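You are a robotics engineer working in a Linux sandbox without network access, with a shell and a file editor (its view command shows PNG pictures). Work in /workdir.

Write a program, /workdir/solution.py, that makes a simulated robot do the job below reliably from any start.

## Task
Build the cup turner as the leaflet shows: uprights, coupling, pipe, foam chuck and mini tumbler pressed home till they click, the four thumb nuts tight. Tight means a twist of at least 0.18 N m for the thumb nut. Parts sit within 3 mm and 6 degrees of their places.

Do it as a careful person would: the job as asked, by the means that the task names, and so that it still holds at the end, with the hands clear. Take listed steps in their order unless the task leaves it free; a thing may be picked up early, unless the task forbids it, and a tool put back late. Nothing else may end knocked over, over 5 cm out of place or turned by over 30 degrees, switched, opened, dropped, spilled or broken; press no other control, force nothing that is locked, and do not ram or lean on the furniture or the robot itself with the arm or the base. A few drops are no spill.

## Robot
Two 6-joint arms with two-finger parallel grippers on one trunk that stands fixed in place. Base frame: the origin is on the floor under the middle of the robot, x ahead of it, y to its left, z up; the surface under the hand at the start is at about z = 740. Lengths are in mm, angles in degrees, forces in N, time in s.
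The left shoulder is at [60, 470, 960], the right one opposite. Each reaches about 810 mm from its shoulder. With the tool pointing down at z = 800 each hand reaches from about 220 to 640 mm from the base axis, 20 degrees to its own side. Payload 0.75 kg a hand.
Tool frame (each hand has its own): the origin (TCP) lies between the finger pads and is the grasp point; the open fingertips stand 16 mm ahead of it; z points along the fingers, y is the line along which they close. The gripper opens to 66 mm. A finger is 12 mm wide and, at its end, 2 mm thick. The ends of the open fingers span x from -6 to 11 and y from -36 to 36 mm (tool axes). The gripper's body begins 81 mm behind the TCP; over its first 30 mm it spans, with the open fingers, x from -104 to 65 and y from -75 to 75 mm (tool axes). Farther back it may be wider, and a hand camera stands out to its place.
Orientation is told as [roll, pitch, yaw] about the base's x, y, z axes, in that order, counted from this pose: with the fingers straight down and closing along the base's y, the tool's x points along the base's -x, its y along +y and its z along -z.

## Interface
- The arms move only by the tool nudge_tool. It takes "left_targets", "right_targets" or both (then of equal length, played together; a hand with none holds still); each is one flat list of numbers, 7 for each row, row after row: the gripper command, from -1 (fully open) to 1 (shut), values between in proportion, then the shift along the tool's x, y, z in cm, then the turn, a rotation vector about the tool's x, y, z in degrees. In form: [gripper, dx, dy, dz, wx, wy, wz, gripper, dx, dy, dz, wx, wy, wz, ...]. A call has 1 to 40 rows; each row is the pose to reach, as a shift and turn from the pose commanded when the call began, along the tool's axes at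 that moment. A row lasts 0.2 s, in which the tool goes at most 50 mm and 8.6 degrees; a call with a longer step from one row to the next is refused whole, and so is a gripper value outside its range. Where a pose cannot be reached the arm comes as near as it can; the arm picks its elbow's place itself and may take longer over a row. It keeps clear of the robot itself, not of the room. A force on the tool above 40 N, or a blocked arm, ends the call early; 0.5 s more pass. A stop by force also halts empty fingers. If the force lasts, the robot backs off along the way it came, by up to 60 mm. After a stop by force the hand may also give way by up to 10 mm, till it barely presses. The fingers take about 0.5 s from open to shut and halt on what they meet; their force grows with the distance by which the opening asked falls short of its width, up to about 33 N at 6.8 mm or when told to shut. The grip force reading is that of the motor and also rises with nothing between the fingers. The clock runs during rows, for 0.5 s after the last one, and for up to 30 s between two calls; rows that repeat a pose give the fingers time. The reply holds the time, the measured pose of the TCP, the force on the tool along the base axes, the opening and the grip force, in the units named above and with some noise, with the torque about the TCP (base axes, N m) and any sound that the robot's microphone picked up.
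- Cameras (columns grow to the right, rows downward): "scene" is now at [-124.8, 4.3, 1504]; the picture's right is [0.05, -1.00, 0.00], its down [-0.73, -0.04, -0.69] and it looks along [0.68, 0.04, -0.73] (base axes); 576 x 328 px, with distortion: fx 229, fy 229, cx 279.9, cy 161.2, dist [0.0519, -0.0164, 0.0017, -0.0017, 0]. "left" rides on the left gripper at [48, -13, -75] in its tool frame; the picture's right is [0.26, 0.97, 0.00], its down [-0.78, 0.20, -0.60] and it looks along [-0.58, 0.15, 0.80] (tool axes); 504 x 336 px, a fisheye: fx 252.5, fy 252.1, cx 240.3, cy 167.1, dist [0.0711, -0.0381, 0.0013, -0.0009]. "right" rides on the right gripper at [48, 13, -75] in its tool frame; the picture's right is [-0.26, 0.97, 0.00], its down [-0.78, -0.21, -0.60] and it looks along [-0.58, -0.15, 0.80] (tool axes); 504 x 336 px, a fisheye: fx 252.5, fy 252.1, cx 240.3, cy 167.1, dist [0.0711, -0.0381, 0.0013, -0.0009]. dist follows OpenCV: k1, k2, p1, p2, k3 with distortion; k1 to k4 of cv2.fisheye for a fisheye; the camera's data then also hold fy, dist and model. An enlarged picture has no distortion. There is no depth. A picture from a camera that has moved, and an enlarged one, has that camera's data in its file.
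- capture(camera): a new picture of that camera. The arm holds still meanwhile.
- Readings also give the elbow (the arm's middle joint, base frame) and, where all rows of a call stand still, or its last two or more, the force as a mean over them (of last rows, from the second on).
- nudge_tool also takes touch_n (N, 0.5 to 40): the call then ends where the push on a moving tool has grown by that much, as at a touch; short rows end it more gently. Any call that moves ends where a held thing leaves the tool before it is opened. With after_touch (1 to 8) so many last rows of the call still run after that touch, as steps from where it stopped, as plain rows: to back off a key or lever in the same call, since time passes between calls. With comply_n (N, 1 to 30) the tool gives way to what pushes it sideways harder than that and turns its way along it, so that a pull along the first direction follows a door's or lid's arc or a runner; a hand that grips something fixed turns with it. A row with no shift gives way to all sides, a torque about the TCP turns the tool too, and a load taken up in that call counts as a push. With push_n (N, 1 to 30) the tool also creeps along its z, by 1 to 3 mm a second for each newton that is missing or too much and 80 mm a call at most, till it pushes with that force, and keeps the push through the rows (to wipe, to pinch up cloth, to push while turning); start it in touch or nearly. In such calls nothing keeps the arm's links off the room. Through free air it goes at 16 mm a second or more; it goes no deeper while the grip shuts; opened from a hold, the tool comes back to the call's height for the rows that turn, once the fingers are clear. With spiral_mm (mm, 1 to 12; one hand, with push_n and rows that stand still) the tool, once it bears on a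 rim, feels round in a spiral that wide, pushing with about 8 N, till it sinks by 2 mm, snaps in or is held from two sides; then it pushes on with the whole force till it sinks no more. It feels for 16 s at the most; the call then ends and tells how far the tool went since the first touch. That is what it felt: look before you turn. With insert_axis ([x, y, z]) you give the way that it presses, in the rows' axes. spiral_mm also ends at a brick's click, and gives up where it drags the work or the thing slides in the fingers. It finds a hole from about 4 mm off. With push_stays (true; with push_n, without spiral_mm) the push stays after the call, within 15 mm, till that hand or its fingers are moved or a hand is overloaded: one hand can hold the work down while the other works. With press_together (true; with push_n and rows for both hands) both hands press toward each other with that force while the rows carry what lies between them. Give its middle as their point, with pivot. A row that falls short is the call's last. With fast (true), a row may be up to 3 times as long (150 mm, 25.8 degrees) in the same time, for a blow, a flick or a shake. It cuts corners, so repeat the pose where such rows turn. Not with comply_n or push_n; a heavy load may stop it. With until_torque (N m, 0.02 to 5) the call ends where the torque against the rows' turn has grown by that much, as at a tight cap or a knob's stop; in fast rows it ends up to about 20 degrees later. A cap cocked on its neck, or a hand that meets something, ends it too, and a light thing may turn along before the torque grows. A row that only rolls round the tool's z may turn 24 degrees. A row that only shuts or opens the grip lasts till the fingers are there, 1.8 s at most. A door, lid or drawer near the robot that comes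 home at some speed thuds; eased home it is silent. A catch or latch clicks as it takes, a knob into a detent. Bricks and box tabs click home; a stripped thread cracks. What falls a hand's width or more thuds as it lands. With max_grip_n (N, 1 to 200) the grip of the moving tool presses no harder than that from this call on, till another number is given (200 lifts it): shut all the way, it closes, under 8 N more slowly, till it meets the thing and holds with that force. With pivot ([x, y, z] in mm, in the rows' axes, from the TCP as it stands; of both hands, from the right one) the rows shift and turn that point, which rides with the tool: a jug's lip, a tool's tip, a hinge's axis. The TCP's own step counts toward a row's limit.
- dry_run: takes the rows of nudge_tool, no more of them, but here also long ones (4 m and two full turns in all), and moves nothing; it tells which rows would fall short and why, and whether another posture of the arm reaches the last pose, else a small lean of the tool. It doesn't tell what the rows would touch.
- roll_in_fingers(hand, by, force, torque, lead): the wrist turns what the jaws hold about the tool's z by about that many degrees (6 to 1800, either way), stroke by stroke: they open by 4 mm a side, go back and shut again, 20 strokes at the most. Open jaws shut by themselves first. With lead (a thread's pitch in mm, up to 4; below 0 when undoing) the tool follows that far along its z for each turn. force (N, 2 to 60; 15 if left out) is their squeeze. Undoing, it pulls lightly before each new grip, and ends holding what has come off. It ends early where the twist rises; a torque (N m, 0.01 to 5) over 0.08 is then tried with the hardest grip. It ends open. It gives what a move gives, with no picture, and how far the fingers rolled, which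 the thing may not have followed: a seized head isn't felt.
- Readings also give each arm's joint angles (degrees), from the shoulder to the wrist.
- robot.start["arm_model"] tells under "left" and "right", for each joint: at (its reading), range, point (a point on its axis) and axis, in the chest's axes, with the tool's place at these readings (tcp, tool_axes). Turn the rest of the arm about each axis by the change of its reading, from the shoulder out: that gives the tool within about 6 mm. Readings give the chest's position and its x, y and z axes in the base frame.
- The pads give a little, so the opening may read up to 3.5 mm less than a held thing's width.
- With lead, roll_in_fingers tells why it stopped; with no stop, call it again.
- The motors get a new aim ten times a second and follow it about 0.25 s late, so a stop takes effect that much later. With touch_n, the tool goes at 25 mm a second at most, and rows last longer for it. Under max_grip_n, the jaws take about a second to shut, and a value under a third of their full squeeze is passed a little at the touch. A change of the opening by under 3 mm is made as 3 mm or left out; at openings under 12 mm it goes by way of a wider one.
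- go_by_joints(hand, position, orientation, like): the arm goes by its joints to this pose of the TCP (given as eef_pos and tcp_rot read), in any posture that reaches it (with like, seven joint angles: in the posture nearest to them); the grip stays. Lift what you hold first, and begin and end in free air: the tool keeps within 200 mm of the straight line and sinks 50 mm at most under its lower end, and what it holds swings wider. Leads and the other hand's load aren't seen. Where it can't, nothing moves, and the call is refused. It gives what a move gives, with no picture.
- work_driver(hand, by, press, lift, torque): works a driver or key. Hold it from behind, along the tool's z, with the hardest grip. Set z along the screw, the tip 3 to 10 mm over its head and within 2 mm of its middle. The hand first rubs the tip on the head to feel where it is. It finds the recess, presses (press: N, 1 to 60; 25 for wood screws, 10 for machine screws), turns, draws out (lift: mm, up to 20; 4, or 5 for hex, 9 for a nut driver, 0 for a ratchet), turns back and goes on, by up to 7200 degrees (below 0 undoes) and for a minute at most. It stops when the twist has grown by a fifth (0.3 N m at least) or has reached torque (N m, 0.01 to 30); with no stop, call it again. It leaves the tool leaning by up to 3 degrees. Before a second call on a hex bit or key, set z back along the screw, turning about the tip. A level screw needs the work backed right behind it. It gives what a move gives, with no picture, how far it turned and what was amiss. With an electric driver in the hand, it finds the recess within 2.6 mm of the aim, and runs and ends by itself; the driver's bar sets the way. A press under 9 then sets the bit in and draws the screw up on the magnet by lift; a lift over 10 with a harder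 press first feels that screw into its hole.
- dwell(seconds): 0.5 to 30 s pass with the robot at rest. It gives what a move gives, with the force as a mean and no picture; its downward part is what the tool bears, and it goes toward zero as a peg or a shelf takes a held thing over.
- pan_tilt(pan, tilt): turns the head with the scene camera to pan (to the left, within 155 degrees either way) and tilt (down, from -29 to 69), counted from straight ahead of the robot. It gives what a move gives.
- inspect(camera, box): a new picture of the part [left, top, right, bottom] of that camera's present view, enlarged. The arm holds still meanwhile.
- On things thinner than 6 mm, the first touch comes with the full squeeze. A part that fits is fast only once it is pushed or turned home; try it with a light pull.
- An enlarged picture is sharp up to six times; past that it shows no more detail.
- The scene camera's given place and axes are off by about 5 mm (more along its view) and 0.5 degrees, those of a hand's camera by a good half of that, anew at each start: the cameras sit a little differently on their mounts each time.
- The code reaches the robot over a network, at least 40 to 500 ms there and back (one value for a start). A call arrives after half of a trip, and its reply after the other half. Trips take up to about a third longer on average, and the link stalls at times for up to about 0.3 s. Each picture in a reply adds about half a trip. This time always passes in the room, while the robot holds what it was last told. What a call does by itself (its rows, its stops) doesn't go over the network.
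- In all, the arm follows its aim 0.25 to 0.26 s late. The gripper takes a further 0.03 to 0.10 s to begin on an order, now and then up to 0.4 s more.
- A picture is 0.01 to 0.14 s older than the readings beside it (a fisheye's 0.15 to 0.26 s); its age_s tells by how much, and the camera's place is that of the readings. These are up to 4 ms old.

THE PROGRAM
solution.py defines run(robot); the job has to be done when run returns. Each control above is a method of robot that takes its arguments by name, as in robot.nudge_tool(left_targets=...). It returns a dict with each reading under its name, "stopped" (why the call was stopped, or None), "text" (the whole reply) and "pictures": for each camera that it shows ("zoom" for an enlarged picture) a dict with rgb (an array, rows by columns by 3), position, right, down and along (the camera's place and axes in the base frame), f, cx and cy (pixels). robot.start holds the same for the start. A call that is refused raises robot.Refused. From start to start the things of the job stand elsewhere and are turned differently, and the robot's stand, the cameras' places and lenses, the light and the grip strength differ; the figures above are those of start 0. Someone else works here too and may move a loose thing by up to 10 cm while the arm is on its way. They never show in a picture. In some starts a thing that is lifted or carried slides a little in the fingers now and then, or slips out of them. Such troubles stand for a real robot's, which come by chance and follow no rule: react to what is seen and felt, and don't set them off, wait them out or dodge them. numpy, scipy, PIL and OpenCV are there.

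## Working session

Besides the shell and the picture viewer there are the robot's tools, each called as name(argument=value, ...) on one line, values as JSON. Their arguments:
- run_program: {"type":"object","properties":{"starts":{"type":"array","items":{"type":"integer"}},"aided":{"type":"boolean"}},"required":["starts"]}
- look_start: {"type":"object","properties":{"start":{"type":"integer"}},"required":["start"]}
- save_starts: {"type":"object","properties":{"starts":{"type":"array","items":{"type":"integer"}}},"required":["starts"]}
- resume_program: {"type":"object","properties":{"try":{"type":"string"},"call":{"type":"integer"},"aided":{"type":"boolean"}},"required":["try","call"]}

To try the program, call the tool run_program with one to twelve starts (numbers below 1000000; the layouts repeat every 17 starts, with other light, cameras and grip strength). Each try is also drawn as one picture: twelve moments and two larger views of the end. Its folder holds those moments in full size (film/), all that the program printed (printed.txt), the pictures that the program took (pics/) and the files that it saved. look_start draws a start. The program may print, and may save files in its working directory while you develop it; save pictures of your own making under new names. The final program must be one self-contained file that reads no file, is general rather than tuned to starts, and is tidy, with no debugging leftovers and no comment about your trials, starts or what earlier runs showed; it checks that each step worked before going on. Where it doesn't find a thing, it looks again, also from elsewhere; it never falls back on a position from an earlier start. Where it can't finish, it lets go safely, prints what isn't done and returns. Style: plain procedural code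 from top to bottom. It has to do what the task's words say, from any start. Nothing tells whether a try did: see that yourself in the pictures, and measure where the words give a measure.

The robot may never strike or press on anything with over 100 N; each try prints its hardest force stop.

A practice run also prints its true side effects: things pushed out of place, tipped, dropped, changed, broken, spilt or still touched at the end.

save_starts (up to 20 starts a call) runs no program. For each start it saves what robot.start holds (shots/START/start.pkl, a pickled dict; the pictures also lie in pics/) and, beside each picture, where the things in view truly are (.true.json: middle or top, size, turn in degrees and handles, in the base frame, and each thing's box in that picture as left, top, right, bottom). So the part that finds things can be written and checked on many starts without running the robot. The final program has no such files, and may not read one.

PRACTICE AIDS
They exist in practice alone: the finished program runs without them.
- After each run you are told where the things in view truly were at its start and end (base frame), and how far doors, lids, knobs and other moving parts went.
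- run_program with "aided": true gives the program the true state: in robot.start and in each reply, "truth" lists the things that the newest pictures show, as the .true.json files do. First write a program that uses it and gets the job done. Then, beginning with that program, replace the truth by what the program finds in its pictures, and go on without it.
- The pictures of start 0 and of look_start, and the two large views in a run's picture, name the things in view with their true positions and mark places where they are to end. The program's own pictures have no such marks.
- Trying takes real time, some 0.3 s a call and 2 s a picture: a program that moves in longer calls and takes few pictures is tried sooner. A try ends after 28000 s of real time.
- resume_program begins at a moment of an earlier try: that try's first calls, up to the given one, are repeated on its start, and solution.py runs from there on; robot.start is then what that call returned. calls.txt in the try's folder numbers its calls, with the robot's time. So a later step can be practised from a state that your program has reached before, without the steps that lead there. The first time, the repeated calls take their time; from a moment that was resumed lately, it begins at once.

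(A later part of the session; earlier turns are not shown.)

```bash
cd /workdir; cat src/k_base.py src/l_fit.py
```

```text
# ---------------------------------------------------------------- moving the base to where both hands reach it

# Distances from a shoulder that are easy and just possible for fitting a part, and the cost of handing it over.
REACHES = {"thumb nut": (535, 570, 1), "washer": (550, 615, 20), "cord peg": (570, 720, 3), "pipe": (570, 700, 3)}
SLIDING_COST = 5.0
BASE_RIM = np.array([(x, y, 5.0) for x in np.linspace(-160, 160, 23) for y in np.linspace(-65, 65, 9) if abs(x) == 160 or abs(y) == 65])


def on_table(x, y, angle):
    x, y, angle = np.broadcast_arrays(x, y, angle)
    return pose(spin(Z, angle), np.stack([x, y, np.full(x.shape, world["table"])], -1))


def crowding(places):
    """How much the base would be in the way of other things at each of some places; parts matter less than the rest."""
    things = standing_things(the("base"), *mounted())
    fixed = [thing for thing in things if thing["kind"] in ("leaflet", *TRAYS)]
    rim = apply(places, BASE_RIM)
    return (sum(weight * (12 - gaps(rim, 0, some, 12, False).min(-1)) for weight, some in ((4, fixed), (1, things)))
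            + np.maximum(TRUNK_FRONT + 20 - rim[..., 0].min(-1), 0))


def reach_cost(seat, places):
    """How awkward a seat is to reach with the base at each of some places, for the hand beside the part's tray or the other one."""
    kind = seat["kind"]
    easy, farthest, handover = REACHES.get(kind, (560, 680, 20))
    costs = []
    for hand in HANDS:
        away = norm((apply(places @ seat["place"], MODELS[kind]["middle"] * (kind != "pipe" or hand == "right")) - SHOULDERS[hand])[:, :2])
        costs.append(7 * (np.maximum(away - easy, 0) / (farthest - easy)) ** 2 + 20 * (away > farthest)
                     + handover * all(kind != stocked for stocked, _ in TRAYS[hand + " tray"]))
    shunned = [20 * (norm(places[:, :2, 3] - spot) < 20) for spot in seat["shunned"]]
    return np.min(costs, 0) + np.sum(shunned, 0)


def station(seats):
    """Where the base is best for the first of the seats still to fill, given that sliding it is an effort too.
    It stands across the robot, with its motor end on the left."""
    x, y = np.array(list(itertools.product(world["front"] + np.arange(62, 140, 8), np.arange(-200, 300, 6)))).T
    places = np.r_[[the("base")["pose"]], on_table(x, y, -90)]
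    crowded = crowding(places)
    drawbacks = 0.1 * crowded + 20 * (crowded > 35)
    drawbacks[0] = min(drawbacks[0], 0.3) + 50 * (abs(wrapped(heading(places[0]) + 90)) > 8 or places[0, 0, 3] < world["front"] + 50)
    total = np.zeros(len(places))
    for seat in reversed(seats):
        total = reach_cost(seat, places) + drawbacks + 0.002 * places[:, 0, 3] + np.minimum(total, total.min() + SLIDING_COST)
    return places[np.argmin(total + SLIDING_COST * (np.arange(len(places)) > 0))]


def base_route(goal):
    """Places that lead the base to its goal: it slides, turns where there is room, and slides again."""
    start = the("base")["pose"]
    angle = wrapped(heading(goal) - heading(start))
    ends = np.array([[*start[:2, 3], heading(start)], [*goal[:2, 3], heading(start)]])
    routes = []
    for by in (angle, angle - 360 * np.sign(angle)):
        last = ends[1] + [0, 0, by]
        routes.append([ends[0], last])
        for x, y in itertools.product(goal[0, 3] + np.arange(0, 151, 50), goal[1, 3] + np.arange(-90, 91, 30)):
            routes.append([ends[0], [x, y, ends[0, 2]], [x, y, last[2]], last])
    paths = [np.vstack([np.linspace(a, b, int(norm(np.subtract(b, a) * [1, 1, 2]) / 12) + 2) for a, b in itertools.pairwise(route)]) for route in routes]
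    stretch = [np.maximum(np.min([norm(path[:, :2] - shoulder[:2]) for shoulder in SHOULDERS.values()], 0) - 510, 0) for path in paths]
    costs = [len(path) + crowding(on_table(*path.T)).sum() + beyond[1:] @ np.abs(np.diff(path[:, 2])) / 400 for path, beyond in zip(paths, stretch)]
    return on_table(*paths[np.argmin(costs)].T)


def base_grips():
    """Grips on the walls of the base's mortises, on the uprights that stand in it and on the clamps that are screwed to them."""
    nuts = sum(part["kind"] == "thumb nut" for part in mounted())
    fast = ["motor upright", "pipe upright"] + ["motor clamp", "pipe clamp"][:nuts // 2]
    return GRIPS["base"] + [dict(grip, tool=part["on base"] @ grip["tool"]) for part in mounted() if part["kind"] in fast
                            for grip in GRIPS[part["kind"]] if grip["firm"]]


def reachable_count(hand, tools):
    """How many of the tool poses, from the first on, an arm can pass through in one go."""
    q = joints_for(hand, tools)
    fine = (joint_room(q) > 2) & np.r_[True, np.abs(np.diff(q, axis=0)).max(1) < 25]
    fine &= arm_gaps(hand, q, 40, standing_things(the("base"), *mounted()), None, 6).min(1) > 3
    return np.argmin(np.r_[fine, False])


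def move_base(seats):
    """Brings the base to its station, grip by grip. While it is light it is carried, later it is slid."""
    base = the("base")
    lift = shift(0, 0, 15 if len(mounted()) < 4 else 2)
    if base["lost"]:
        raise Setback("the base was not found")
    for _ in range(10):
        put(base, level(base["pose"]))
        goal = station(seats)
        if norm(step_between(base["pose"], goal, np.zeros(3))) < 1:
            return
        for hand in HANDS:
            put_away(hand)
        route, grips, options = base_route(goal), base_grips(), []
        tools = np.array([grip["tool"] for grip in grips])
        for hand in HANDS:
            costs = tool_costs(hand, base["pose"] @ tools, np.array([open_width(grip) for grip in grips]), np.zeros(3), standing_things(base))
            options += [(cost + grip["cost"] - 30 * reachable_count(hand, lift @ route @ grip["tool"]) / len(route), hand, grip)
                        for cost, grip in zip(costs, grips) if np.isfinite(cost)]
        if not options:
            raise Setback("no hand reaches the base")
        _, hand, grip = min(options, key=lambda option: option[0])
        make_room(hand)
        take(hand, base, grip, base["pose"] @ grip["tool"], np.zeros(3))
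        if arms[hand]["held"]:
            tools = route @ inverse(base["in hand"])
            tools = tools[:max(reachable_count(hand, lift @ tools), 1)]
            glide(hand, lift @ tool_pose(hand), 40, False)
            follow(hand, np.vstack([joints(hand), joints_for(hand, lift @ tools[1:])]), 100, False)
            glide(hand, tools[-1], 30, False)
            let_go(hand)
            look_at(hand, base)
    raise Setback("the base could not be brought within reach")


# ---------------------------------------------------------------- fitting parts

AXIS_Z = BASE_TOP + AXIS_HEIGHT
DOWNWARD, ENDWISE = -Z, -X
HOLDING_DOWN, TIGHT = 20.0, 0.33
BRACING_SPOTS = [(MOTOR_X, 0, AXIS_Z + 36)] + [(x, s * 52, BASE_TOP) for x in (-151, 90, 120, 152) for s in SIDES]


def seat_pose(seat):
    return the("base")["pose"] @ seat["place"]


def seat_way(seat):
    return the("base")["pose"][:3, :3] @ seat["way"]


def seated(thing, seat):
    """Of the poses in which a thing sits in its seat, the one nearest to its own."""
    options = seat_pose(seat) @ symmetries(thing["kind"])
    best = options[norm(to_vector(options @ inverse(thing["pose"]))[:, 3:]).argmin()]
    if SYMMETRY.get(thing["kind"], 1) > 2:
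        return pose(aligning(thing["pose"][:3, 2], best[:3, 2])[:3, :3] @ thing["pose"][:3, :3], best[:3, 3])
    return best


def way_out_of(seat):
    return -(seat["depth"] + 2.5 - seat["short"]) * seat_way(seat) + 14 * Z


def entered(thing, seat):
    """Whether a thing is past the mouth of its seat."""
    miss, way = step_between(thing["pose"], seated(thing, seat), np.zeros(3)), seat_way(seat)
    return -8 < miss[:3] @ way < seat["depth"] - 1 and norm(np.cross(miss[:3], way)) < 4 and norm(miss[3:]) < 10


def clicks_owed():
    """How many of the push fits on the base have not clicked, or have popped out since."""
    return sum(part["seat"]["click"] for part in mounted()) - world["clicks"] + world["pops"]


def look_at_seat(hand, seat):
    """Tells how the held thing stands to its seat. For long things the scene camera helps."""
    thing = arms[hand]["held"]
    model = MODELS[thing["kind"]]
    points = np.r_[outline_of(model, thing["pose"], 5), around(seat_pose(seat)[:3, 3] - seat["depth"] * seat_way(seat), 50)]
    views = [snap(hand, points)]
    put(the("base"), fit_base(views[0]))
    if model["radius"] > 50:
        view = snap("scene", np.r_[points, outline_of(MODELS["base"], the("base")["pose"], 0)])
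        views.append(dict(view, camera=the("base")["pose"] @ inverse(fit_base(view)) @ view["camera"]))
    fit_held(hand, views)


def line_up(hand, seat):
    """Brings the held thing to the mouth of its seat; gives the tool's pose at the seat and the tool's point that leads."""
    thing = arms[hand]["held"]
    inside, taken = entered(thing, seat), thing["in hand"]
    for _ in range(4):
        check_hold(hand)
        look_at_seat(hand, seat)
        way, askew = seat_way(seat), turn(the("base")["pose"][:3, 1], -seat["lean"], seat_pose(seat)[:3, 3])
        goal = askew @ seated(thing, seat) @ inverse(thing["in hand"])
        mouth, lead = shift(-(seat["depth"] + 2.5) * way) @ goal, apply(inverse(goal), seat_pose(seat)[:3, 3])
        miss = step_between(tool_pose(hand), mouth, lead)
        slid = norm(step_between(taken, thing["in hand"], MODELS[thing["kind"]]["middle"]) * [1, 1, 1, 0.6, 0.6, 0.6]) > 5
        if slid and np.isinf(tool_costs(hand, goal[None], np.array([open_width(thing["grip"])]), way_out_of(seat), standing_things())[0]):
            raise Setback(f"the {thing['kind']} has slid in the fingers")
        if inside or norm(np.cross(miss[:3], way)) < 1.5 * seat["play"] and abs(miss[:3] @ way) < 3 and norm(miss[3:]) < 2:
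            break
        if norm(miss[:2]) > 5 or norm(miss[3:]) > 5:
            glide(hand, shift(8 * Z) @ mouth, 60)
        settle(hand, mouth, lead, way, seat["play"], 1.8)
    return goal, lead


def push_through(hand, path, lead, force, helper):
    """Goes through rows of joint angles while the leading point pushes with a force. A helping hand pushes back."""
    aims = aims_for(hand, path)[0] + strain(hand, lead, force)
    aims = {hand: np.vstack([aims, aims[-1]])}
    if helper and force.any():
        aims[helper] = [push_aim(helper, TIP, -0.7 * force - HOLDING_DOWN * Z)]
    send(aims)


def work_in(hand, seat, goal, lead, helper):
    """Goes along the seat's way in short steps till the part is down or clicks. Where it is held up, it pushes harder,
    and at the mouth it feels round. Gives the distance left."""
    way, force, stuck, held = seat_way(seat), 0, False, arms[hand]["held"]
    end, most = (-8, 28) if seat["click"] else (seat["short"], 8)
    left = step_between(tool_pose(hand), goal, lead)[:3] @ way
    while left > end and force <= most and -arms[hand]["force"] @ way < 33 and clicks_owed() > -bool(held):
        stride = 2.5 if stuck else 10 if 13 < left < seat["depth"] - 5 and force <= 4 else 5
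        target = shift(-max(left - stride, min(end - 3, left - 2)) * way) @ goal
        push_through(hand, paced(hand, straight_line(hand, tool_pose(hand), target), 30), lead, force * way, helper)
        before, left = left, step_between(tool_pose(hand), goal, lead)[:3] @ way
        stuck = before - left < 0.3 * stride
        force += 4 * stuck
        if stuck and held and left > max(seat["depth"] - 5, end) and force <= 16:
            ring = np.c_[arc((0, 0), min(1 + force / 4, 4), 0, 396, 12), np.zeros(12)] @ aligning(Z, way)[:3, :3].T
            push_through(hand, joints_for(hand, shift(np.r_[ring, [0 * way]] + (1 - left) * way) @ goal), lead, force * way, helper)
            left = step_between(tool_pose(hand), goal, lead)[:3] @ way
    send({hand: [resting_aim(hand, joints(hand))] * 2 for hand in (hand, helper or hand)})
    return left


def screw_on(hand):
    """Runs the gripped nut down in strokes of the wrist, then tightens it in short steps till the wrist bears enough twist."""
    arm = arms[hand]
    down = arm["read"][5] < 130 and roll(hand, 20, 0, 6, until_torque=0.1)
    for _ in range(28):
        if arm["read"][5] > (150 if down else 100):
            roll(hand, -60 if down else -60 * ((arm["read"][5] + 165) // 60), 41)
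        if not down:
            down = roll(hand, 150 - arm["read"][5], 0, until_torque=0.1)
            continue
        roll(hand, np.clip(100 * (TIGHT + arm["twist"]), 4, 10), 0, 4)
        if -arm["twist"] > TIGHT:
            return
    raise Setback("the thumb nut does not get tight")


def poise(hand, spots, way, beside):
    """Brings shut fingers before one of some spots of the build, the first if it can, clear of the other arm in some postures.
    Gives the tool's pose with its tip on the spot."""
    tools = shift(apply(the("base")["pose"], spots))[:, None] @ leaning_tools() @ shift(-TIP)
    costs = (np.minimum(np.arange(len(spots)), 1)[:, None] + angle_between(tools[..., :3, 2], -Z) / 30).ravel()
    tools = tools.reshape(-1, 4, 4)
    q = joints_for(hand, shift(-7 * way) @ tools)
    k = np.flatnonzero(np.minimum(joint_room(q), joint_room(joints_for(hand, shift(-20 * way) @ tools))) > 4)
    room = np.min([(arm_gaps(hand, q[k], 0, standing_things(), None, 25, posture) / np.r_[LEEWAY, [8] * 7]).min(1, initial=3)
                   for posture in beside], 0) if len(k) else [0]
    if max(room) < 0.9:
        raise OutOfReach(f"the {hand} hand finds no place to press on")
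    tool = tools[k[np.argmin(costs[k] + np.abs(q[k] - joints(hand)).max(1) / 200 + 6 / np.maximum(room, 1e-3))]]
    arms[hand]["grip"] = 0.95
    travel(hand, shift(-20 * way) @ tool)
    return tool


def hold_down(hand, beside):
    glide(hand, shift(-2 * Z) @ poise(hand, BRACING_SPOTS, -Z, beside), 30, False)
    for share in (0.4, 1):
        send({hand: [push_aim(hand, TIP, -share * HOLDING_DOWN * Z)] * 2})


def nearer_hand(point):
    return min(HANDS, key=lambda hand: norm((point - SHOULDERS[hand])[:2]))


def press_home(seat):
    """Presses with the fingertips on what stands out farthest over a push fit."""
    way, spots = seat_way(seat), []
    for aside in (0 * Y, 31 * Y, -31 * Y) if seat["way"] is DOWNWARD else (0 * Z, 9 * Z):
        line = seat["place"][:3, 3] + aside - np.outer(np.arange(260, 0, -0.5), seat["way"])
        spots.append(line[np.argmax(gaps(apply(the("base")["pose"], line), 0, mounted(), 2, False) < 0)])
    hand = nearer_hand(apply(the("base")["pose"], spots[0]))
    helper = other(hand) if seat["way"] is ENDWISE else None
    make_room(hand)
    tool = poise(hand, spots, way, [joints(other(hand))])
    if helper:
        hold_down(helper, [joints(hand), joints_for(hand, tool)])
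    work_in(hand, dict(seat, depth=0), shift(min(seat["depth"] / 3, 12) * way) @ tool, TIP, helper)
    glide(hand, shift(-20 * way) @ tool, 50)
    if helper:
        glide(helper, shift(30 * Z) @ tool_pose(helper))


def attach(thing, T):
    thing["on base"] = inverse(the("base")["pose"]) @ T
    put(the("base"), the("base")["pose"])


def fit_part(thing, seat):
    """Brings a thing into its seat and lets go; a nut is screwed tight first."""
    hand, tool = bring(thing, {"pose": shift(-seat["short"] * seat_way(seat)) @ seat_pose(seat), "way out": way_out_of(seat)})
    before = shift(way_out_of(seat)) @ tool
    if not entered(thing, seat):
        travel(hand, before)
    helper = other(hand) if seat["way"] is ENDWISE else None
    if helper:
        hold_down(helper, joints_for(hand, np.array([tool, before])))
    goal, lead = line_up(hand, seat)
    left = work_in(hand, seat, goal, lead, helper)
    check_hold(hand)
    clicked = clicks_owed() < 0
    if not clicked and left > max(seat["short"] + 5, 0.4 * seat["depth"]):
        glide(hand, shift(-(seat["depth"] + 6) * seat_way(seat)) @ goal, 40)
        raise Setback(f"the {thing['kind']} did not go in")
    arms[hand]["held"] = None
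    thing.update(seat=seat, slack=thing["kind"] == "thumb nut")
    attach(thing, shift(-max(left, 3) * seat_way(seat) * (seat["click"] and not clicked)) @ seated(thing, seat))
    if thing["slack"]:
        screw_on(hand)
        thing["slack"] = False
    let_go(hand)
    if helper:
        glide(helper, shift(30 * Z) @ tool_pose(helper))


def look_in_seat(thing, seat):
    """Fits a thing that was let go in its seat: from where the hand is and, if it isn't seen there, from two more sides."""
    model, way, sights, best = MODELS[thing["kind"]], seat_way(seat), [], dict(NO_FIT, pose=thing["pose"])
    hand = min(HANDS, key=lambda hand: norm(tool_pose(hand)[:3, 3] - middle_of(thing)))
    for again in range(3):
        if again or norm(tool_pose(hand)[:3, 3] - middle_of(thing)) > model["radius"] + 90:
            hand = nearer_hand(middle_of(thing))
            make_room(hand)
            T, q = viewpoints(hand, middle_of(thing), 170 + model["radius"], 25)
            along = (T @ arms[hand]["mount"])[:, :3, 2]
            novelty = np.min([np.minimum(angle_between(along, sight), 40) for sight in [way, *sights]], 0)
            travel(hand, T[np.argmax(novelty - np.abs(q - joints(hand)).max(1) / 10)])
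        view = snap(hand, outline_of(model, thing["pose"], 40))
        sights.append(view["camera"][:3, 2])
        put(the("base"), fit_base(view))
        doubt = doubt_of((0.7, 0.7, 2.5), (2, 2, 20 if thing["kind"] == "thumb nut" else 2), aligning(Z, way))
        fit = fit_near([aimed_at(view, thing)], model, seated(thing, seat), doubt)
        miss = step_between(seated(thing, seat), fit["pose"], model["middle"])
        if fit["score"] > 0.27 and miss[:3] @ way > -2.6 and norm(np.cross(miss[:3], way)) < 2.6 and norm(miss[3:]) < 5:
            return dict(fit, pose=shift(-(miss[:3] @ way) * way) @ fit["pose"], sits=True)
        best = max(best, fit, key=merit)
    return dict(best, sits=False)


def spare(seat):
    """The part for a seat: the one that is there or in a hand already, else the one that has given the least trouble."""
    parts = [thing for thing in world["things"] if thing["kind"] == seat["kind"] and thing.get("seat", seat) is seat]
    return min(parts, key=lambda part: ("seat" not in part, all(arm["held"] is not part for arm in arms.values()), part["lost"], len(part["misses"])))


def mount(seat):
    """Fits the part of a seat and checks it. If it is not home, it is left to be taken again."""
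    thing = spare(seat)
    for needed in (thing, the("base")):
        if needed["lost"]:
            raise Setback(f"the {needed['kind']} was not found")
    if "on base" not in thing:
        fit_part(thing, seat)
    for push_fit in [seat] * seat["click"] + [part["seat"] for part in mounted() if part["seat"]["click"]][:3]:
        if clicks_owed() > 0:
            press_home(push_fit)
    if seat["click"] and clicks_owed() <= 0:
        attach(thing, seated(thing, seat))
        return
    fit = look_in_seat(thing, seat)
    if fit["sits"] and not seat["click"] and not thing["slack"]:
        attach(thing, fit["pose"])
        return
    del thing["on base"]
    threaded = thing["kind"] == "thumb nut" and entered(dict(thing, pose=fit["pose"]), seat)
    thing.update({"pose": fit["pose"], "doubt": doubt_of(2, 2), "way out": -(seat["depth"] + 6) * seat_way(seat) * (not threaded)})
    raise Setback(f"the {thing['kind']} is not home") if fit["score"] > 0.27 else missed(thing)
```

```bash
cd /workdir; cat src/m_run.py dev.py tools/mk.sh build.sh; cat tools/fake.py
```

```text
# ---------------------------------------------------------------- the job

def new_seat(kind, place, depth, way=DOWNWARD, click=False, play=0.7, short=0.8, lean=0.0):
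    """Where a part goes on the base. It goes in along a way for some depth, with some play, and is let go a little short.
    A lean holds its far end up meanwhile."""
    return dict(kind=kind, place=place, depth=depth, way=way, click=click, play=play, short=short, lean=lean, shunned=[])


def clamped(x, clamp, height, stud):
    """The seats of a clamp, its washers and its nuts."""
    return ([new_seat(clamp, shift(x, 0, AXIS_Z), stud)]
            + [new_seat("washer", shift(x, s * STUD_Y, AXIS_Z + height), stud - height, short=4) for s in SIDES]
            + [new_seat("thumb nut", shift(x, s * STUD_Y, AXIS_Z + height + 3), stud - height - 3, short=4) for s in SIDES])


SEATS = [
    *[new_seat("cord peg", shift(PEG_X, s * PEG_Y, 6.7), BASE_TOP - 6.7) for s in SIDES],
    new_seat("drip pan", shift(PAN_X, 0, BASE_TOP), 4, play=1),
    new_seat("motor upright", shift(MOTOR_X, 0, BASE_TOP), TENON, click=True),
    new_seat("pipe upright", shift(PIPE_X, 0, BASE_TOP), TENON, click=True),
    new_seat("motor", shift(MOTOR_X - 11, 0, AXIS_Z) @ LYING, 25),
    *clamped(MOTOR_X, "motor clamp", 36, 53),
    new_seat("coupling", shift(-107, 0, AXIS_Z - 0.7) @ LYING, 13, ENDWISE, True),
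    new_seat("pipe", shift(-87, 0, AXIS_Z - 0.7) @ LYING, 13, ENDWISE, True, lean=2),
    *clamped(PIPE_X, "pipe clamp", 22, 39),
    new_seat("foam chuck", shift(68.5, 0, AXIS_Z) @ LYING, 30, ENDWISE, True, 1),
    new_seat("tumbler", shift(35.5, 0, AXIS_Z) @ LYING, 77, ENDWISE, True, 1),
]


def survey():
    world["things"].clear()
    survey_table()
    calibrate()
    survey_parts()


def draw_back(hand):
    """Takes the strain off an arm. Unless it has a part in its fingers, it lets go and leaves what it is close to."""
    arm = arms[hand]
    relax(hand)
    if arm["held"] and arm["held"]["kind"] != "base":
        with contextlib.suppress(Lost):
            check_hold(hand)
            return
    if arm["held"] or arm["squeeze"] > 8 and arm["opening"] > 4:
        let_go(hand)
    elif arm_gaps(hand, joints(hand)[None], arm["opening"], standing_things()).min() < 8:
        glide(hand, tool_pose(hand) @ shift(0, 0, -25), 60)


def regroup():
    """After a setback: frees the hands and looks for what is lost."""
    for hand in HANDS:
        with contextlib.suppress(Setback):
            draw_back(hand)
    if any(thing["lost"] for thing in world["things"]) or not any(arm["held"] for arm in arms.values()):
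        for hand in HANDS:
            park(hand)
    if any(thing["lost"] for thing in world["things"]) and len(world["table shade"]) > 2:
        for kind in TRAYS:
            check_tray(the(kind))
        find_lost()


def persist(step, *arguments, tries=8):
    for attempt in range(tries):
        try:
            if attempt:
                regroup()
            return step(*arguments)
        except Setback as setback:
            print(f"Setback: {setback}.")
    raise Setback(f"it failed {tries} times")


def next_step(seats):
    """Fills the first of the seats. A place of the base from which that proves out of reach is shunned from then on."""
    if "seat" not in spare(seats[0]):
        move_base(seats)
    try:
        mount(seats[0])
    except OutOfReach:
        seats[0]["shunned"].append(the("base")["pose"][:2, 3])
        raise


def run(robot):
    undone = list(SEATS)
    try:
        wake(robot)
        persist(survey, tries=3)
        while undone:
            persist(next_step, undone)
            undone.pop(0)
    except (Setback, robot.Refused) as reason:
        print(f"Giving up, as {reason}.")
    for step, hand in itertools.product((draw_back, put_away, park), HANDS):
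        with contextlib.suppress(Setback, robot.Refused):
            step(hand)
    if undone or clicks_owed() > 0:
        print("Not done:", ", ".join(seat["kind"] for seat in undone) or "a push fit has not clicked")
    else:
        print("The cup turner is built.")
"""development helpers: logging of pictures and fits"""
import os; os.environ['OMP_NUM_THREADS']=os.environ['OPENBLAS_NUM_THREADS']='1'
import sys,time,pickle,importlib.util,shutil; sys.path[:0]=['/workdir/tools']
import numpy as np,cv2,viz
cv2.setNumThreads(1); np.set_printoptions(suppress=True,linewidth=170,precision=1)
def load():
    shutil.copy('/workdir/core.py','core_used.py')
    sp=importlib.util.spec_from_file_location('core','core_used.py'); S=importlib.util.module_from_spec(sp); sp.loader.exec_module(S); return S
LOG=open('log.txt','w',buffering=1) if '/runs/' in os.getcwd() and not os.path.exists('log.txt') else sys.stdout; T0=time.time(); st=dict(calls=0,t=0,n=0,truth={},last=None)
def log(*a): print(f"[{st['calls']} {st['t']:.0f}s]",*a,file=LOG)
class Spy:
    def __init__(s,r): s.r=r; s.start=r.start; s.Refused=r.Refused
    def __getattr__(s,n):
        def f(**k):
            t=time.time(); r=getattr(s.r,n)(**k); st['real_'+n]=st.get('real_'+n,0)+time.time()-t; st['n_'+n]=st.get('n_'+n,0)+1; st['calls']+=1; st['t']=r.get('t',st['t']) or st['t']
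            if 'truth' in r and n in('capture','inspect'): st['truth']=r['truth']
            if n not in('capture','inspect'):
                st['last']=r
                extra=[l for l in r['text'].split('\n') if l and not l.startswith(('t:','left_','right_','chest','head','left joints allow','right joints allow','stops so far'))]
                if extra or r['stopped']: log('  >>',n,r['stopped'],extra)
            return r
        return f
def show(S,view,items,label):
    st['n']+=1; os.makedirs('ov',exist_ok=True)
    cv2.imwrite(f"ov/{st['n']:03d}.jpg",viz.overlay(S,view,items,1,f"{st['n']} {label}"),[1,92])
def name(S,m): return next((k for k,v in S.MODELS.items() if v is m),'group')
def pack(S,m):
    if m is S.PALM: return 'PALM'
    if 'members' in m: return [(pack(S,c),T) for c,T in m['members']]
    return next(([k] for k,v in S.MODELS.items() if v is m),None) and name(S,m) or [f is m for f in S.FINGERS].index(True)
def unpack(S,p): return S.PALM if p=='PALM' else S.group([(unpack(S,c),T) for c,T in p]) if isinstance(p,list) else S.MODELS[p] if isinstance(p,str) else S.FINGERS[p]
def truth_of(kind):
    key={'washer':'thick washer','motor':'gear motor','coupling':'brass coupling','pipe':'turner pipe','base':'turner base','group':'turner base','tumbler':'mini tumbler'}.get(kind,kind)
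    return [(t['centre'],t.get('yaw'),t.get('tilt')) for t in st['truth'] or [] if t['name']==key]
def watch(S,keep=True):
    fn,se=S.fit_near,S.search
    def dump(view,**k):
        if keep: pickle.dump(dict(pic=dict(rgb=view['raw'],f=view['f'],cx=view['centre'][0],cy=view['centre'][1]),camera=view['camera'],name=view['name'],tools={h:(S.tool_pose(h),S.arms[h]['opening']) for h in S.HANDS},**k),open(f"ov/{st['n']:03d}.pkl",'wb'))
    pr=S.prepare; S.prepare=lambda p,c:dict(pr(p,c),raw=p['rgb'])
    def fit_near(views,m,T,d):
        t0=time.process_time(); f=fn(views,m,T,d); e=S.step_between(T,f['pose'],m['middle']); nm=name(S,m)
        if nm=='group': nm=name(S,m['members'][0][0]).replace('group','fingers')+'+'
        tr=truth_of(nm); mid=S.apply(f['pose'],m['middle'])
        extra=('TRUE',min(tr,key=lambda t:S.norm(mid-t[0])),mid) if tr and 'members' not in m else ()
        for view in views:
            l=f"{nm} {view['name']} sc {f['score']:.2f} su {f['surprise']:.0f}"
            show(S,view,[(m,f['pose'])],l+f"\n{e}"); dump(view,model=pack(S,m),T=T,doubt=d,fit=f,covers=[(pack(S,c),P,fr) for c,P,fr in view['covers']])
        log(f"  #{st['n']}",nm,'+'.join(v['name'] for v in views),f"sc {f['score']:.2f} su {f['surprise']:.0f}",e,*extra,'%.1fs'%(time.process_time()-t0)); return f
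    def search(view,th,spot,reach,*fits):
        t=time.process_time(); f=se(view,th,spot,reach,*fits); m=S.model_of(th); l=f"search {th['kind']} {view['name']} sc {f['score']:.2f} su {f['surprise']:.0f} ov {f.get('overlap',0):.2f}"
        show(S,view,[(m,f['pose'])] if 'pose' in f else [],l); log(f"  #{st['n']}",l,*( (S.apply(f['pose'],m['middle']),'up',f['pose'][2,:3].round(2).tolist()) if 'pose' in f else ()),'%.1fs'%(time.process_time()-t))
        dump(view,kind=th['kind'],index=[t is th for t in S.world['things']].index(True),spot=spot,reach=reach,fit=f,world={k:v for k,v in S.world.items() if k not in('robot','lenses')},arms=S.arms); return f
    S.fit_near,S.search=fit_near,search
def replay(S,fn):
    d=pickle.load(open(fn,'rb')); d['view']=dict(S.prepare(d['pic'],d['camera']),name=d['name'])
    if 'model' in d: d['model']=unpack(S,d['model']); d['view']['covers']=[(unpack(S,c),P,fr) for c,P,fr in d['covers']]
    return d
def save(S,tag):
    w={k:v for k,v in S.world.items() if k!='robot'}; pickle.dump((w,S.arms,st['calls']),open(f'state_{tag}.pkl','wb')); log('SAVED',tag,'real %.0f cpu %.0f'%(time.time()-T0,time.process_time()),{k:round(v) for k,v in st.items() if k[:5]=='real_' or k[:2]=='n_'})
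def restore(S,robot,fn):
    w,a,st['calls']=pickle.load(open(fn,'rb')); S.world.update(w,robot=robot); S.arms.update(a)
def use(S,g): g.update({k:v for k,v in vars(S).items() if not k.startswith('__')})
def note(S,h,tag,*a):
    A=S.arms[h]; r=st['last']; log(tag,'tcp',S.tool_pose(h)[:3,3],'F',A['force'],'M',np.round(r[h+'_wrist_torque'],2).tolist(),'w',A['opening'],'g',A['squeeze'],*a)
def trace(S):
    pl,se,tr=S.plan,S.settle,S.travel
    def plan(th,seat):
        t=time.process_time(); r=pl(th,seat); h,g,p,T=r
        log('PLAN',th['kind'],h,'w',g['width'],'firm' if g['firm'] else '','seat' if p is seat else 'air' if 'divide' in p else 'stop' if 'cost' in p else 'here','tcp',T[:3,3],'z',T[:3,2].round(2).tolist(),'x',T[:3,0].round(2).tolist(),'%.1fs'%(time.process_time()-t)); return r
    def settle(h,T,p,*a):
        n=st['calls']; se(h,T,p,*a); log('  settle',st['calls']-n,S.step_between(T,S.tool_pose(h),p))
    S.plan,S.settle=plan,settle
    def wrap(n,after):
        f=getattr(S,n)
        def g(*a,**k):
            r=f(*a,**k); after(r,*a); return r
        setattr(S,n,g)
    wrap('set_opening',lambda r,h,w:w==0 and note(S,h,'  shut'))
    wrap('work_in',lambda r,h,*a:note(S,h,'  work_in left %.1f'%r))
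    def pushed(r,h,path,lead,force,hp):
        log('  push n%d f%.0f'%(len(path),S.norm(force)),'miss',S.step_between(S.arm_poses(h,path[-1])[0],S.tool_pose(h),lead),'tcp',S.tool_pose(h)[:3,3],'F',S.arms[h]['force'],*(('help',S.tool_pose(hp)[:3,3],S.arms[hp]['force']) if hp else ()))
    wrap('push_through',pushed)
    wrap('roll',lambda r,h,by,w,*a:w==0 and log('  roll %.0f'%by,r,'j5 %.1f dq %.1f twist %.2f w %.1f'%(S.arms[h]['read'][5],(S.arms[h]['read']-S.arms[h]['aim'])[5],S.arms[h]['twist'],S.arms[h]['opening']),S.tool_pose(h)[:3,3]))
    wrap('hold_down',lambda r,h,*a:note(S,h,'  hold_down'))
    wrap('look_in_seat',lambda r,th,seat:log('  look_in_seat',r['sits'],'%.2f'%r['score'],S.to_vector(S.inverse(S.seated(th,seat))@r['pose'])))
    wrap('press_home',lambda r,seat:log('  press_home',seat['kind'],'owed',S.clicks_owed()))
    wrap('set_aside',lambda r,p:log('  set_aside',p['kind'],S.middle_of(p)))
    wrap('calibrate',lambda r:log('calibrated',{h:S.arms[h]['offsets'].round(1).tolist() for h in S.HANDS},'table %.1f front %.0f'%(S.world['table'],S.world['front'])))
    wrap('survey_parts',lambda r:log('surveyed',*['\n     %s %s up %s%s'%(t['kind'],S.middle_of(t).round(),t['pose'][2,:3].round(1),' LOST'*bool(t['lost'])) for t in S.world['things'] if t['pose'] is not None]))
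    S.print=lambda *a:(log('PRINT',*a),print(f"[{st['calls']} {st['t']:.0f}s]",*a))
    wrap('station',lambda r,*a:log('station',r[:3,3],'base',S.the('base')['pose'][:3,3],round(S.heading(S.the('base')['pose']))))

def drive(S,robot,first=0,last=20,skip=True,state=None):
    """the program's run(), with saved states; a seat that fails is skipped"""
    import traceback
    try:
        if state: restore(S,robot,state); relink(S)
        else: S.wake(robot); S.persist(S.survey,tries=2); save(S,0)
        for k in range(first,last):
            log('=== SEAT',k,S.SEATS[k]['kind'])
            try: S.persist(S.next_step,S.SEATS[k:],tries=5)
            except S.Setback as e:
                S.print('FAILED seat',k,S.SEATS[k]['kind'],e)
                if not skip or k in (3,4,5,11,12): break
                for step in (S.draw_back,S.put_away):
                    for h in S.HANDS: step(h)
            save(S,k+1)
        for step in (S.draw_back,S.put_away,S.park):
            for h in S.HANDS: step(h)
    except Exception: S.print(traceback.format_exc())
    print('END',st['calls'],st['t'],'owed',S.clicks_owed(),'real %.0f cpu %.0f'%(time.time()-T0,time.process_time()))
def relink(S):
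    for t in S.world['things']:
        if 'seat' in t: t['seat']=next(s for s in S.SEATS if s['kind']==t['seat']['kind'] and np.allclose(s['place'],t['seat']['place'],atol=3))
#!/bin/sh
# mk.sh 'args of drive' : writes a dev solution.py
cd /workdir; ./build.sh; cat > solution.py <<F
import sys; sys.path.insert(0,'/workdir'); import dev
def run(robot):
    S=dev.load(); dev.watch(S); dev.trace(S); dev.drive(S,dev.Spy(robot),$1)
F
#!/bin/sh
cd /workdir; cat src/[a-z]_*.py > core.py
"""kinematic dry run of the whole job on all layouts: fake.py layouts..."""
import sys,os; sys.path.insert(0,'/workdir')
import dev, core as S, numpy as np, time, traceback
from scipy.spatial.transform import Rotation
OFF={0:(-12,10),1:(0,0),2:(-11,2),3:(0,-50),4:(46,-86),5:(100,50),6:(0,-44),7:(100,-100),8:(50,0),9:(0,-50),10:(0,0),11:(100,50),12:(50,-50),13:(150,50),14:(50,-150),15:(0,0),16:(50,-90)}
BASE={0:(481,73,-114),1:(459,58,15),2:(455,74,14),3:(449,-3,-13),4:(539,2,104),5:(532,120,-91),6:(462,27,-154),7:(527,-2,63),8:(483,56,-151),9:(481,89,-15),10:(468,58,163),11:(578,138,147),12:(502,38,-119),13:(591,186,148),14:(562,-108,-90),15:(449,60,146),16:(451,-10,-110)}
class R:
    class Refused(Exception): pass
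    def __init__(s):
        s.cmd={h:S.pose(S.DOWN,[220,.85*S.SHOULDERS[h][1],1100]) for h in S.HANDS}; s.w=dict.fromkeys(S.HANDS,66.); s.t=0; s.width=dict.fromkeys(S.HANDS,0); s.n=0; s.pics=0
    def reply(s):
        r=dict(text='',stopped=None,t=s.t)
        for h in S.HANDS:
            q=S.joints_for(h,s.cmd[h]); T=S.arm_poses(h,q+S.friction_band(h,q)[0])[0]
            r.update({h+'_eef_pos':T[:3,3],h+'_tcp_rot':Rotation.from_matrix(T[:3,:3]@S.DOWN).as_euler('xyz',degrees=True),h+'_gripper_width':s.w[h],h+'_grip_force':30,h+'_force':[0,0,0],h+'_wrist_torque':np.zeros(3)})
        return r
    def nudge_tool(s,**k):
        for h in S.HANDS:
            if h+'_targets' in k:
                a=np.reshape(k[h+'_targets'],(-1,7)); n=len(a); s.cmd[h]=s.cmd[h]@S.from_vector(np.r_[a[-1,1:4]*10,a[-1,4:]]); s.w[h]=33*(1-a[-1,0])
                if a[-1,0]==1: s.w[h]=s.width[h]
        s.t+=.2*n+1; s.n+=1; return s.reply()
def setup(L,disorder=True):
    dx,dy=OFF[L]; r=R(); S.world.clear(); S.world.update(robot=r,table=740.,front=250.+dx,wall=409+dy+340.,things=[],clicks=0,pops=0)
    for h in S.HANDS: S.arms[h]=dict(offsets=np.zeros(6),friction=np.zeros(6)+.03,grip=-1.,held=None,mount=S.pose(np.array([[.26*(1 if h=='left' else -1),.97,0],[-.78,.2*(1 if h=='left' else -1),-.6],[-.58,.15*(1 if h=='left' else -1),.8]]).T,[48,-13 if h=='left' else 13,-75]))
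    S.take_readings(r.reply())
    for h in S.HANDS: S.forget_aim(h)
    S.new_thing('base',S.on_table(*BASE[L])); S.new_thing('leaflet',S.on_table(665+dx,170+dy,0))
    for k,y in (('left tray',409),('right tray',-258)):
        T=S.on_table(443+dx,y+dy,-90); S.new_thing(k,T)
        for kind,p in S.TRAYS[k]: S.new_thing(kind,T@p)
    def lay(th,x,y,up,a):
        m=S.MODELS[th['kind']]; th['pose']=None; th['pose']=S.let_down(th['kind'],S.shift(x,y,800)@S.turn(S.Z,a)@S.aligning(np.array(up,float),S.Z)@S.shift(-m['middle']),-S.Z)
    nuts=[t for t in S.world['things'] if t['kind']=='thumb nut']
    if disorder:
        if L in (0,3,9,10,12,16): lay(nuts[0],306+dx,-135+dy,(0,.81,.59),40*L)
        if L in (13,15): lay(nuts[1],300+dx,-215+dy,(0,0,-1),40*L)
        if L in (7,8): lay(S.the('motor upright'),*{7:(641,524,(1,0,0),-130),8:(578,612,(1,0,0),88)}[L])
        if L in (10,14): lay(S.the('motor upright'),*{10:(594,492,(0,0,1),55),14:(644,353,(0,0,1),11)}[L])
        if L==14: lay(S.the('pipe clamp'),318,304,(1,0,0),0)
    return r
def stub():
    def snap(c,p): S.world['robot'].t+=1; S.world['robot'].pics+=1; return dict(camera=np.eye(4),name=c)
    S.search=lambda v,th,*a:dict(pose=th['pose'],score=.8,doubt=S.doubt_of(.3,.3),surprise=0)
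    S.snap=snap; S.aimed_at=lambda v,*a:v
    S.fit_near=lambda v,m,T,d:dict(pose=T,score=.8,doubt=S.doubt_of(.3,.3),surprise=0)
    tk=S.take
    def take(h,th,g,*a): S.world['robot'].width[h]=g['width']; tk(h,th,g,*a); th['kind']=='base' and legs.append('%s%s'%(h[0],g['tool'][:2,3].round().astype(int).tolist()))
    S.take=take
    wi=S.work_in
    def work_in(h,seat,*a): r=wi(h,dict(seat,click=False),*a); S.world['clicks']+=seat['click']; return r
    S.work_in=work_in
    S.push_aim=lambda h,p,f:S.resting_aim(h,S.joints(h))
    S.friction_band=lambda h,q:(0*q,0*q)
    if hasattr(S,'screw_on'): S.screw_on=lambda h:setattr(S.world['robot'],'t',S.world['robot'].t+70)
    pl=S.plan
    def plan(th,seat):
        r=pl(th,seat); h,g,p,T=r; legs.append(h[0].upper()+('>' if S.arms[h]['held'] is th else '<')+('seat' if p is seat else 'air' if 'divide' in p else 'stop' if 'cost' in p else '')+'%.0f'%S.angle_between(T[:3,2],-S.Z)); return r
    S.plan=plan
    sa=S.set_aside
    def set_aside(p): sa(p); legs.append('ASIDE %s %s'%(p['kind'],S.middle_of(p).round()))
    S.set_aside=set_aside
legs=[]
if __name__=='__main__':
    stub()
    for L in map(int,sys.argv[1:]):
        r=setup(L); t0=time.process_time(); out=[]
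        try:
            for seat in S.SEATS: seat['shunned']=[]
            for k,seat in enumerate(S.SEATS[:int(os.environ.get('N',20))]):
                for attempt in range(3):
                    legs.clear(); b=S.the('base')['pose'][:2,3].round()
                    try: S.next_step(S.SEATS[k:]); ok=True
                    except S.OutOfReach as e:
                        ok=False; legs.append('OUT '+str(e))
                    if S.norm(b-S.the('base')['pose'][:2,3])>3: out.append('BASE %s'%S.the('base')['pose'][:2,3].round())
                    if legs[:]!=['L<0','L>seat0'] and legs!=['R<0','R>seat0']: out.append(seat['kind']+' '+' '.join(legs))
                    if ok: break
                else: raise S.Setback('gave up')
        except S.Setback as e: out.append(f'FAILED {legs} {e} '+' '.join(f.name for f in traceback.extract_tb(e.__traceback__)))
        print(L,'t %.0f calls %d pics %d cpu %.0f'%(r.t,r.n,r.pics,time.process_time()-t0),' | '.join(out),flush=True)
```

```bash
cd /workdir; cat src/d_vision.py; cat /tmp/ed.py; grep -n "^def " src/b_solids.py; ls runs | tail -8; nproc
```

```text
# ---------------------------------------------------------------- fitting models to pictures

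def camera_pose(picture):
    axes = np.array([picture["right"], picture["down"], picture["along"]], float).T
    return pose(Rotation.from_matrix(axes).as_matrix(), picture["position"])


def prepare(picture, camera):
    """A view: an enlarged picture with its slopes and thinned edges. The soft rims of shadows are played down."""
    smooth = cv2.GaussianBlur(picture["rgb"].astype(np.float32), (0, 0), 1.1)
    level = smooth - 0.8 * cv2.GaussianBlur(smooth, (0, 0), 3.0)
    scale = 1 / (8 * np.sqrt(120 * (cv2.blur(cv2.blur(smooth.mean(2), (21, 21)), (21, 21)) + 20)))[..., None]
    gx, gy = cv2.Sobel(level, -1, 1, 0) * scale, cv2.Sobel(level, -1, 0, 1) * scale
    xx, xy, yy = (cv2.GaussianBlur((a * b).sum(2), (0, 0), 0.7) for a, b in ((gx, gx), (gx, gy), (gy, gy)))
    strength = np.sqrt(np.hypot(xx - yy, 2 * xy))
    grain = max(float(np.median(np.sqrt(xx + yy))), 0.0015)
    twice = np.arctan2(2 * xy, xx - yy)
    u, v = np.meshgrid(np.arange(level.shape[1], dtype=np.float32), np.arange(level.shape[0], dtype=np.float32))
    du, dv = np.cos(twice / 2), np.sin(twice / 2)
    ridge = np.all([strength >= cv2.remap(strength, u + s * du, v + s * dv, cv2.INTER_LINEAR) for s in SIDES], 0)
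    weight = ridge * strength ** 2 / (strength ** 2 + (3 * grain) ** 2)
    return dict(rgb=smooth, f=picture["f"], centre=np.array([picture["cx"], picture["cy"]]), camera=camera,
                size=np.array(level.shape[1::-1]), slopes=(gx, gy), grain=grain, blurred={}, covers=(),
                edges=np.dstack([weight * np.cos(twice), weight * np.sin(twice)]).astype(np.float32))


def project(view, points):
    local = apply(inverse(view["camera"]), points)
    return local[..., :2] / np.maximum(local[..., 2:], 1) * view["f"] + view["centre"]


def in_picture(view, pixels):
    return np.all((pixels > 3) & (pixels < view["size"] - 4), -1)


def sample(image, pixels):
    pixels = pixels.astype(np.float32)
    return cv2.remap(image, pixels[..., 0], pixels[..., 1], cv2.INTER_LINEAR, borderMode=cv2.BORDER_REPLICATE)


def visible_edges(view, model, T, limit=800):
    """Indices of the model's edge points that show when it has pose T; the view's covers are (model, pose, fringe)."""
    eye = view["camera"][:3, 3]
    way = apply(inverse(T), eye) - model["points"]
    outline = (way * model["left"]).sum(1) * (way * model["right"]).sum(1) < 0
    k = np.flatnonzero(model["sharp"] | outline)
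    k = k[in_picture(view, project(view, apply(T, model["points"][k])))]
    k = k[np.linspace(0, len(k) - 1, min(len(k), limit)).astype(int)]
    for cover, place, fringe in [*view["covers"], (model, T, -0.3)]:
        k = k[~hidden_by(cover, place, apply(T, model["points"][k]), eye, fringe)]
    return k


def edge_normals(view, model, T, k):
    """Edge points, their pixels, the edges' normals there and the share of the picture's edges that each stands for."""
    points = apply(T, model["points"][k])
    pixels = project(view, points)
    along = project(view, points + model["along"][k] @ T[:3, :3].T) - pixels
    length = norm(along) * model["length"][k]
    return points, pixels, unit(along)[:, ::-1] * [1, -1], length / length.sum()


def nearest_edges(view, pixels, normals, spread):
    """For each pixel, how far along its normal the likeliest edge of the picture lies, and how clear that is."""
    steps = np.arange(-np.ceil(2.5 * spread) - 1, np.ceil(2.5 * spread) + 1.1)
    line = pixels[:, None] + steps[:, None] * normals[:, None]
    gx, gy = (sum(sample(g, line + side * normals[:, None, ::-1] * [1, -1]) for side in (-2, 0, 2)) / 3 for g in view["slopes"])
    nx, ny = normals.T[:, :, None, None].astype(np.float32)
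    across, lengthwise = norm(gx * nx + gy * ny), norm(gx * ny - gy * nx)
    before, here, after = across[:, :-2], across[:, 1:-1], across[:, 2:]
    place = steps[1:-1] + np.clip(0.5 * (before - after) / np.minimum(before + after - 2 * here, -1e-9), -0.5, 0.5)
    strength = np.maximum(here - 2 * lengthwise[:, 1:-1], 0) * (here >= before) * (here > after)
    appeal = np.sqrt(strength) * np.exp(-0.5 * (place / spread) ** 2)
    best = np.arange(len(pixels)), appeal.argmax(1)
    return place[best], strength[best] ** 2 / (strength[best] ** 2 + (2.5 * view["grain"]) ** 2)


def pixel_rates(view, points, normals, pivot):
    """How far edge points move along their normals in the picture for each component of a step."""
    local = apply(inverse(view["camera"]), points)
    depth = local[:, 2:]
    rate = np.c_[normals, -(normals * local[:, :2]).sum(1, keepdims=True) / depth] * view["f"] / depth
    rate = rate @ view["camera"][:3, :3].T
    return np.c_[rate, np.radians(np.cross(points - pivot, rate))]


def doubt_of(shifts, turns, axes=np.eye(4)):
    """The covariance of a step, from its spreads along and about a frame's axes."""
    R = np.kron(np.eye(2), axes[:3, :3])
    return R @ np.diag(np.r_[np.ones(3) * shifts, np.ones(3) * turns] ** 2) @ R.T


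def edge_evidence(view, model, T, k, spread):
    """For the edge points k: their rates, their gaps to the picture's edges, how clear those are, and their shares."""
    points, pixels, normals, share = edge_normals(view, model, T, k)
    return pixel_rates(view, points, normals, apply(T, model["middle"])), *nearest_edges(view, pixels, normals, spread), share


def refine(views, model, guess, doubt, start=None, spreads=(5, 3, 2, 1.3, 1, 1)):
    """Fits the model's edges in one view or more. doubt is the covariance of a step from the guess, about the model's middle."""
    T = guess if start is None else start
    prior = np.linalg.inv(doubt)
    for n, spread in enumerate(spreads):
        if n % 3 == 0:
            shown = [(view, k) for view in views for k in [visible_edges(view, model, T)] if len(k) >= 12]
        if not shown:
            return dict(pose=guess, score=0.0, doubt=doubt, surprise=0.0)
        rates, gap, clarity, share = (np.concatenate(column) for column in zip(*[edge_evidence(view, model, T, k, spread) for view, k in shown]))
        so_far, step = step_between(guess, T, model["middle"]), np.zeros(6)
        for _ in range(3):
            weight = 60 * share * clarity / (1 + ((gap - rates @ step) / (0.6 * spread)) ** 2) ** 2 / (0.6 * spread) ** 2
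            evidence = rates.T @ (rates * weight[:, None])
            step = np.linalg.solve(evidence + prior, rates.T @ (weight * gap) - prior @ so_far)
        T = moved(T, apply(T, model["middle"]), step)
    agreement = clarity * np.exp(-0.5 * ((gap - rates @ step) / 0.9) ** 2)
    return dict(pose=T, score=float(share @ agreement) / len(shown), doubt=np.linalg.inv(evidence + prior),
                surprise=float((so_far + step) @ prior @ (so_far + step)))


def best_shifts(view, model, T, reach, count=2, blur=2.0):
    """Scores and poses near T, shifted across the line of sight by up to reach mm, at which the edges agree best."""
    k = visible_edges(view, model, T, 220)
    if len(k) < 12:
        return []
    _, pixels, normals, share = edge_normals(view, model, T, k)
    if blur not in view["blurred"]:
        view["blurred"][blur] = cv2.GaussianBlur(view["edges"], (0, 0), blur)[::2, ::2] * blur * 2.5
    per_mm = view["f"] / apply(inverse(view["camera"]) @ T, model["middle"])[2]
    half = int(np.clip(reach * per_mm / 2, 1, 70)) + 1
    field = np.pad(view["blurred"][blur], ((half, half), (half, half), (0, 0)))
    windows = np.lib.stride_tricks.sliding_window_view(field, (2 * half + 1, 2 * half + 1), (0, 1))
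    u, v = np.round(pixels / 2).astype(int).T
    twice = np.c_[normals[:, 0] ** 2 - normals[:, 1] ** 2, 2 * normals[:, 0] * normals[:, 1]]
    score = np.tensordot((twice * share[:, None]).astype(np.float32), windows[v, u], 2)
    rows, columns = np.nonzero(score >= cv2.dilate(score, np.ones((5, 5), np.uint8)))
    best = np.argsort(-score[rows, columns])[:count]
    return [(score[row, column], shift(view["camera"][:3, :2] @ [column - half, row - half] * 2 / per_mm) @ T)
            for row, column in zip(rows[best], columns[best])]
def sub(fn,a,b):
    fn='/workdir/'+fn; s=open(fn).read(); assert s.count(a)==1,(fn,a,s.count(a)); open(fn,'w').write(s.replace(a,b))
def cut(fn,a,b,new):
    """replace from marker a up to (not including) marker b (None = end)"""
    fn='/workdir/'+fn; s=open(fn).read(); i=s.index(a); j=len(s) if b is None else s.index(b,i+1); open(fn,'w').write(s[:i]+new+s[j:])
8:def distance_field(outline):
17:def prism(axis, outline, low, high, cut=False):
24:def lathe(axis, profile, centre=(0, 0), ripple=0.0):
33:def wedge(near, far):
39:def box(x, y, z, cut=False):
43:def rod(axis, radius, low, high, centre=(0, 0), cut=False):
47:def arc(centre, radius, first, last, count=17):
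52:def rounded(half_x, half_y, radius):
58:def piece_distance(piece, points):
75:def distance(model, points):
84:def piece_edges(piece, step):
101:def with_bounds(model, points):
107:def solid(pieces, step=1.0, shown=lambda points: True):
128:def group(members):
140:def hidden_by(model, place, points, eye, fringe=-0.3):
034_start19
034_start22
034_start24
034_start30
035_start19
035_start22
035_start24
035_start38
2
```

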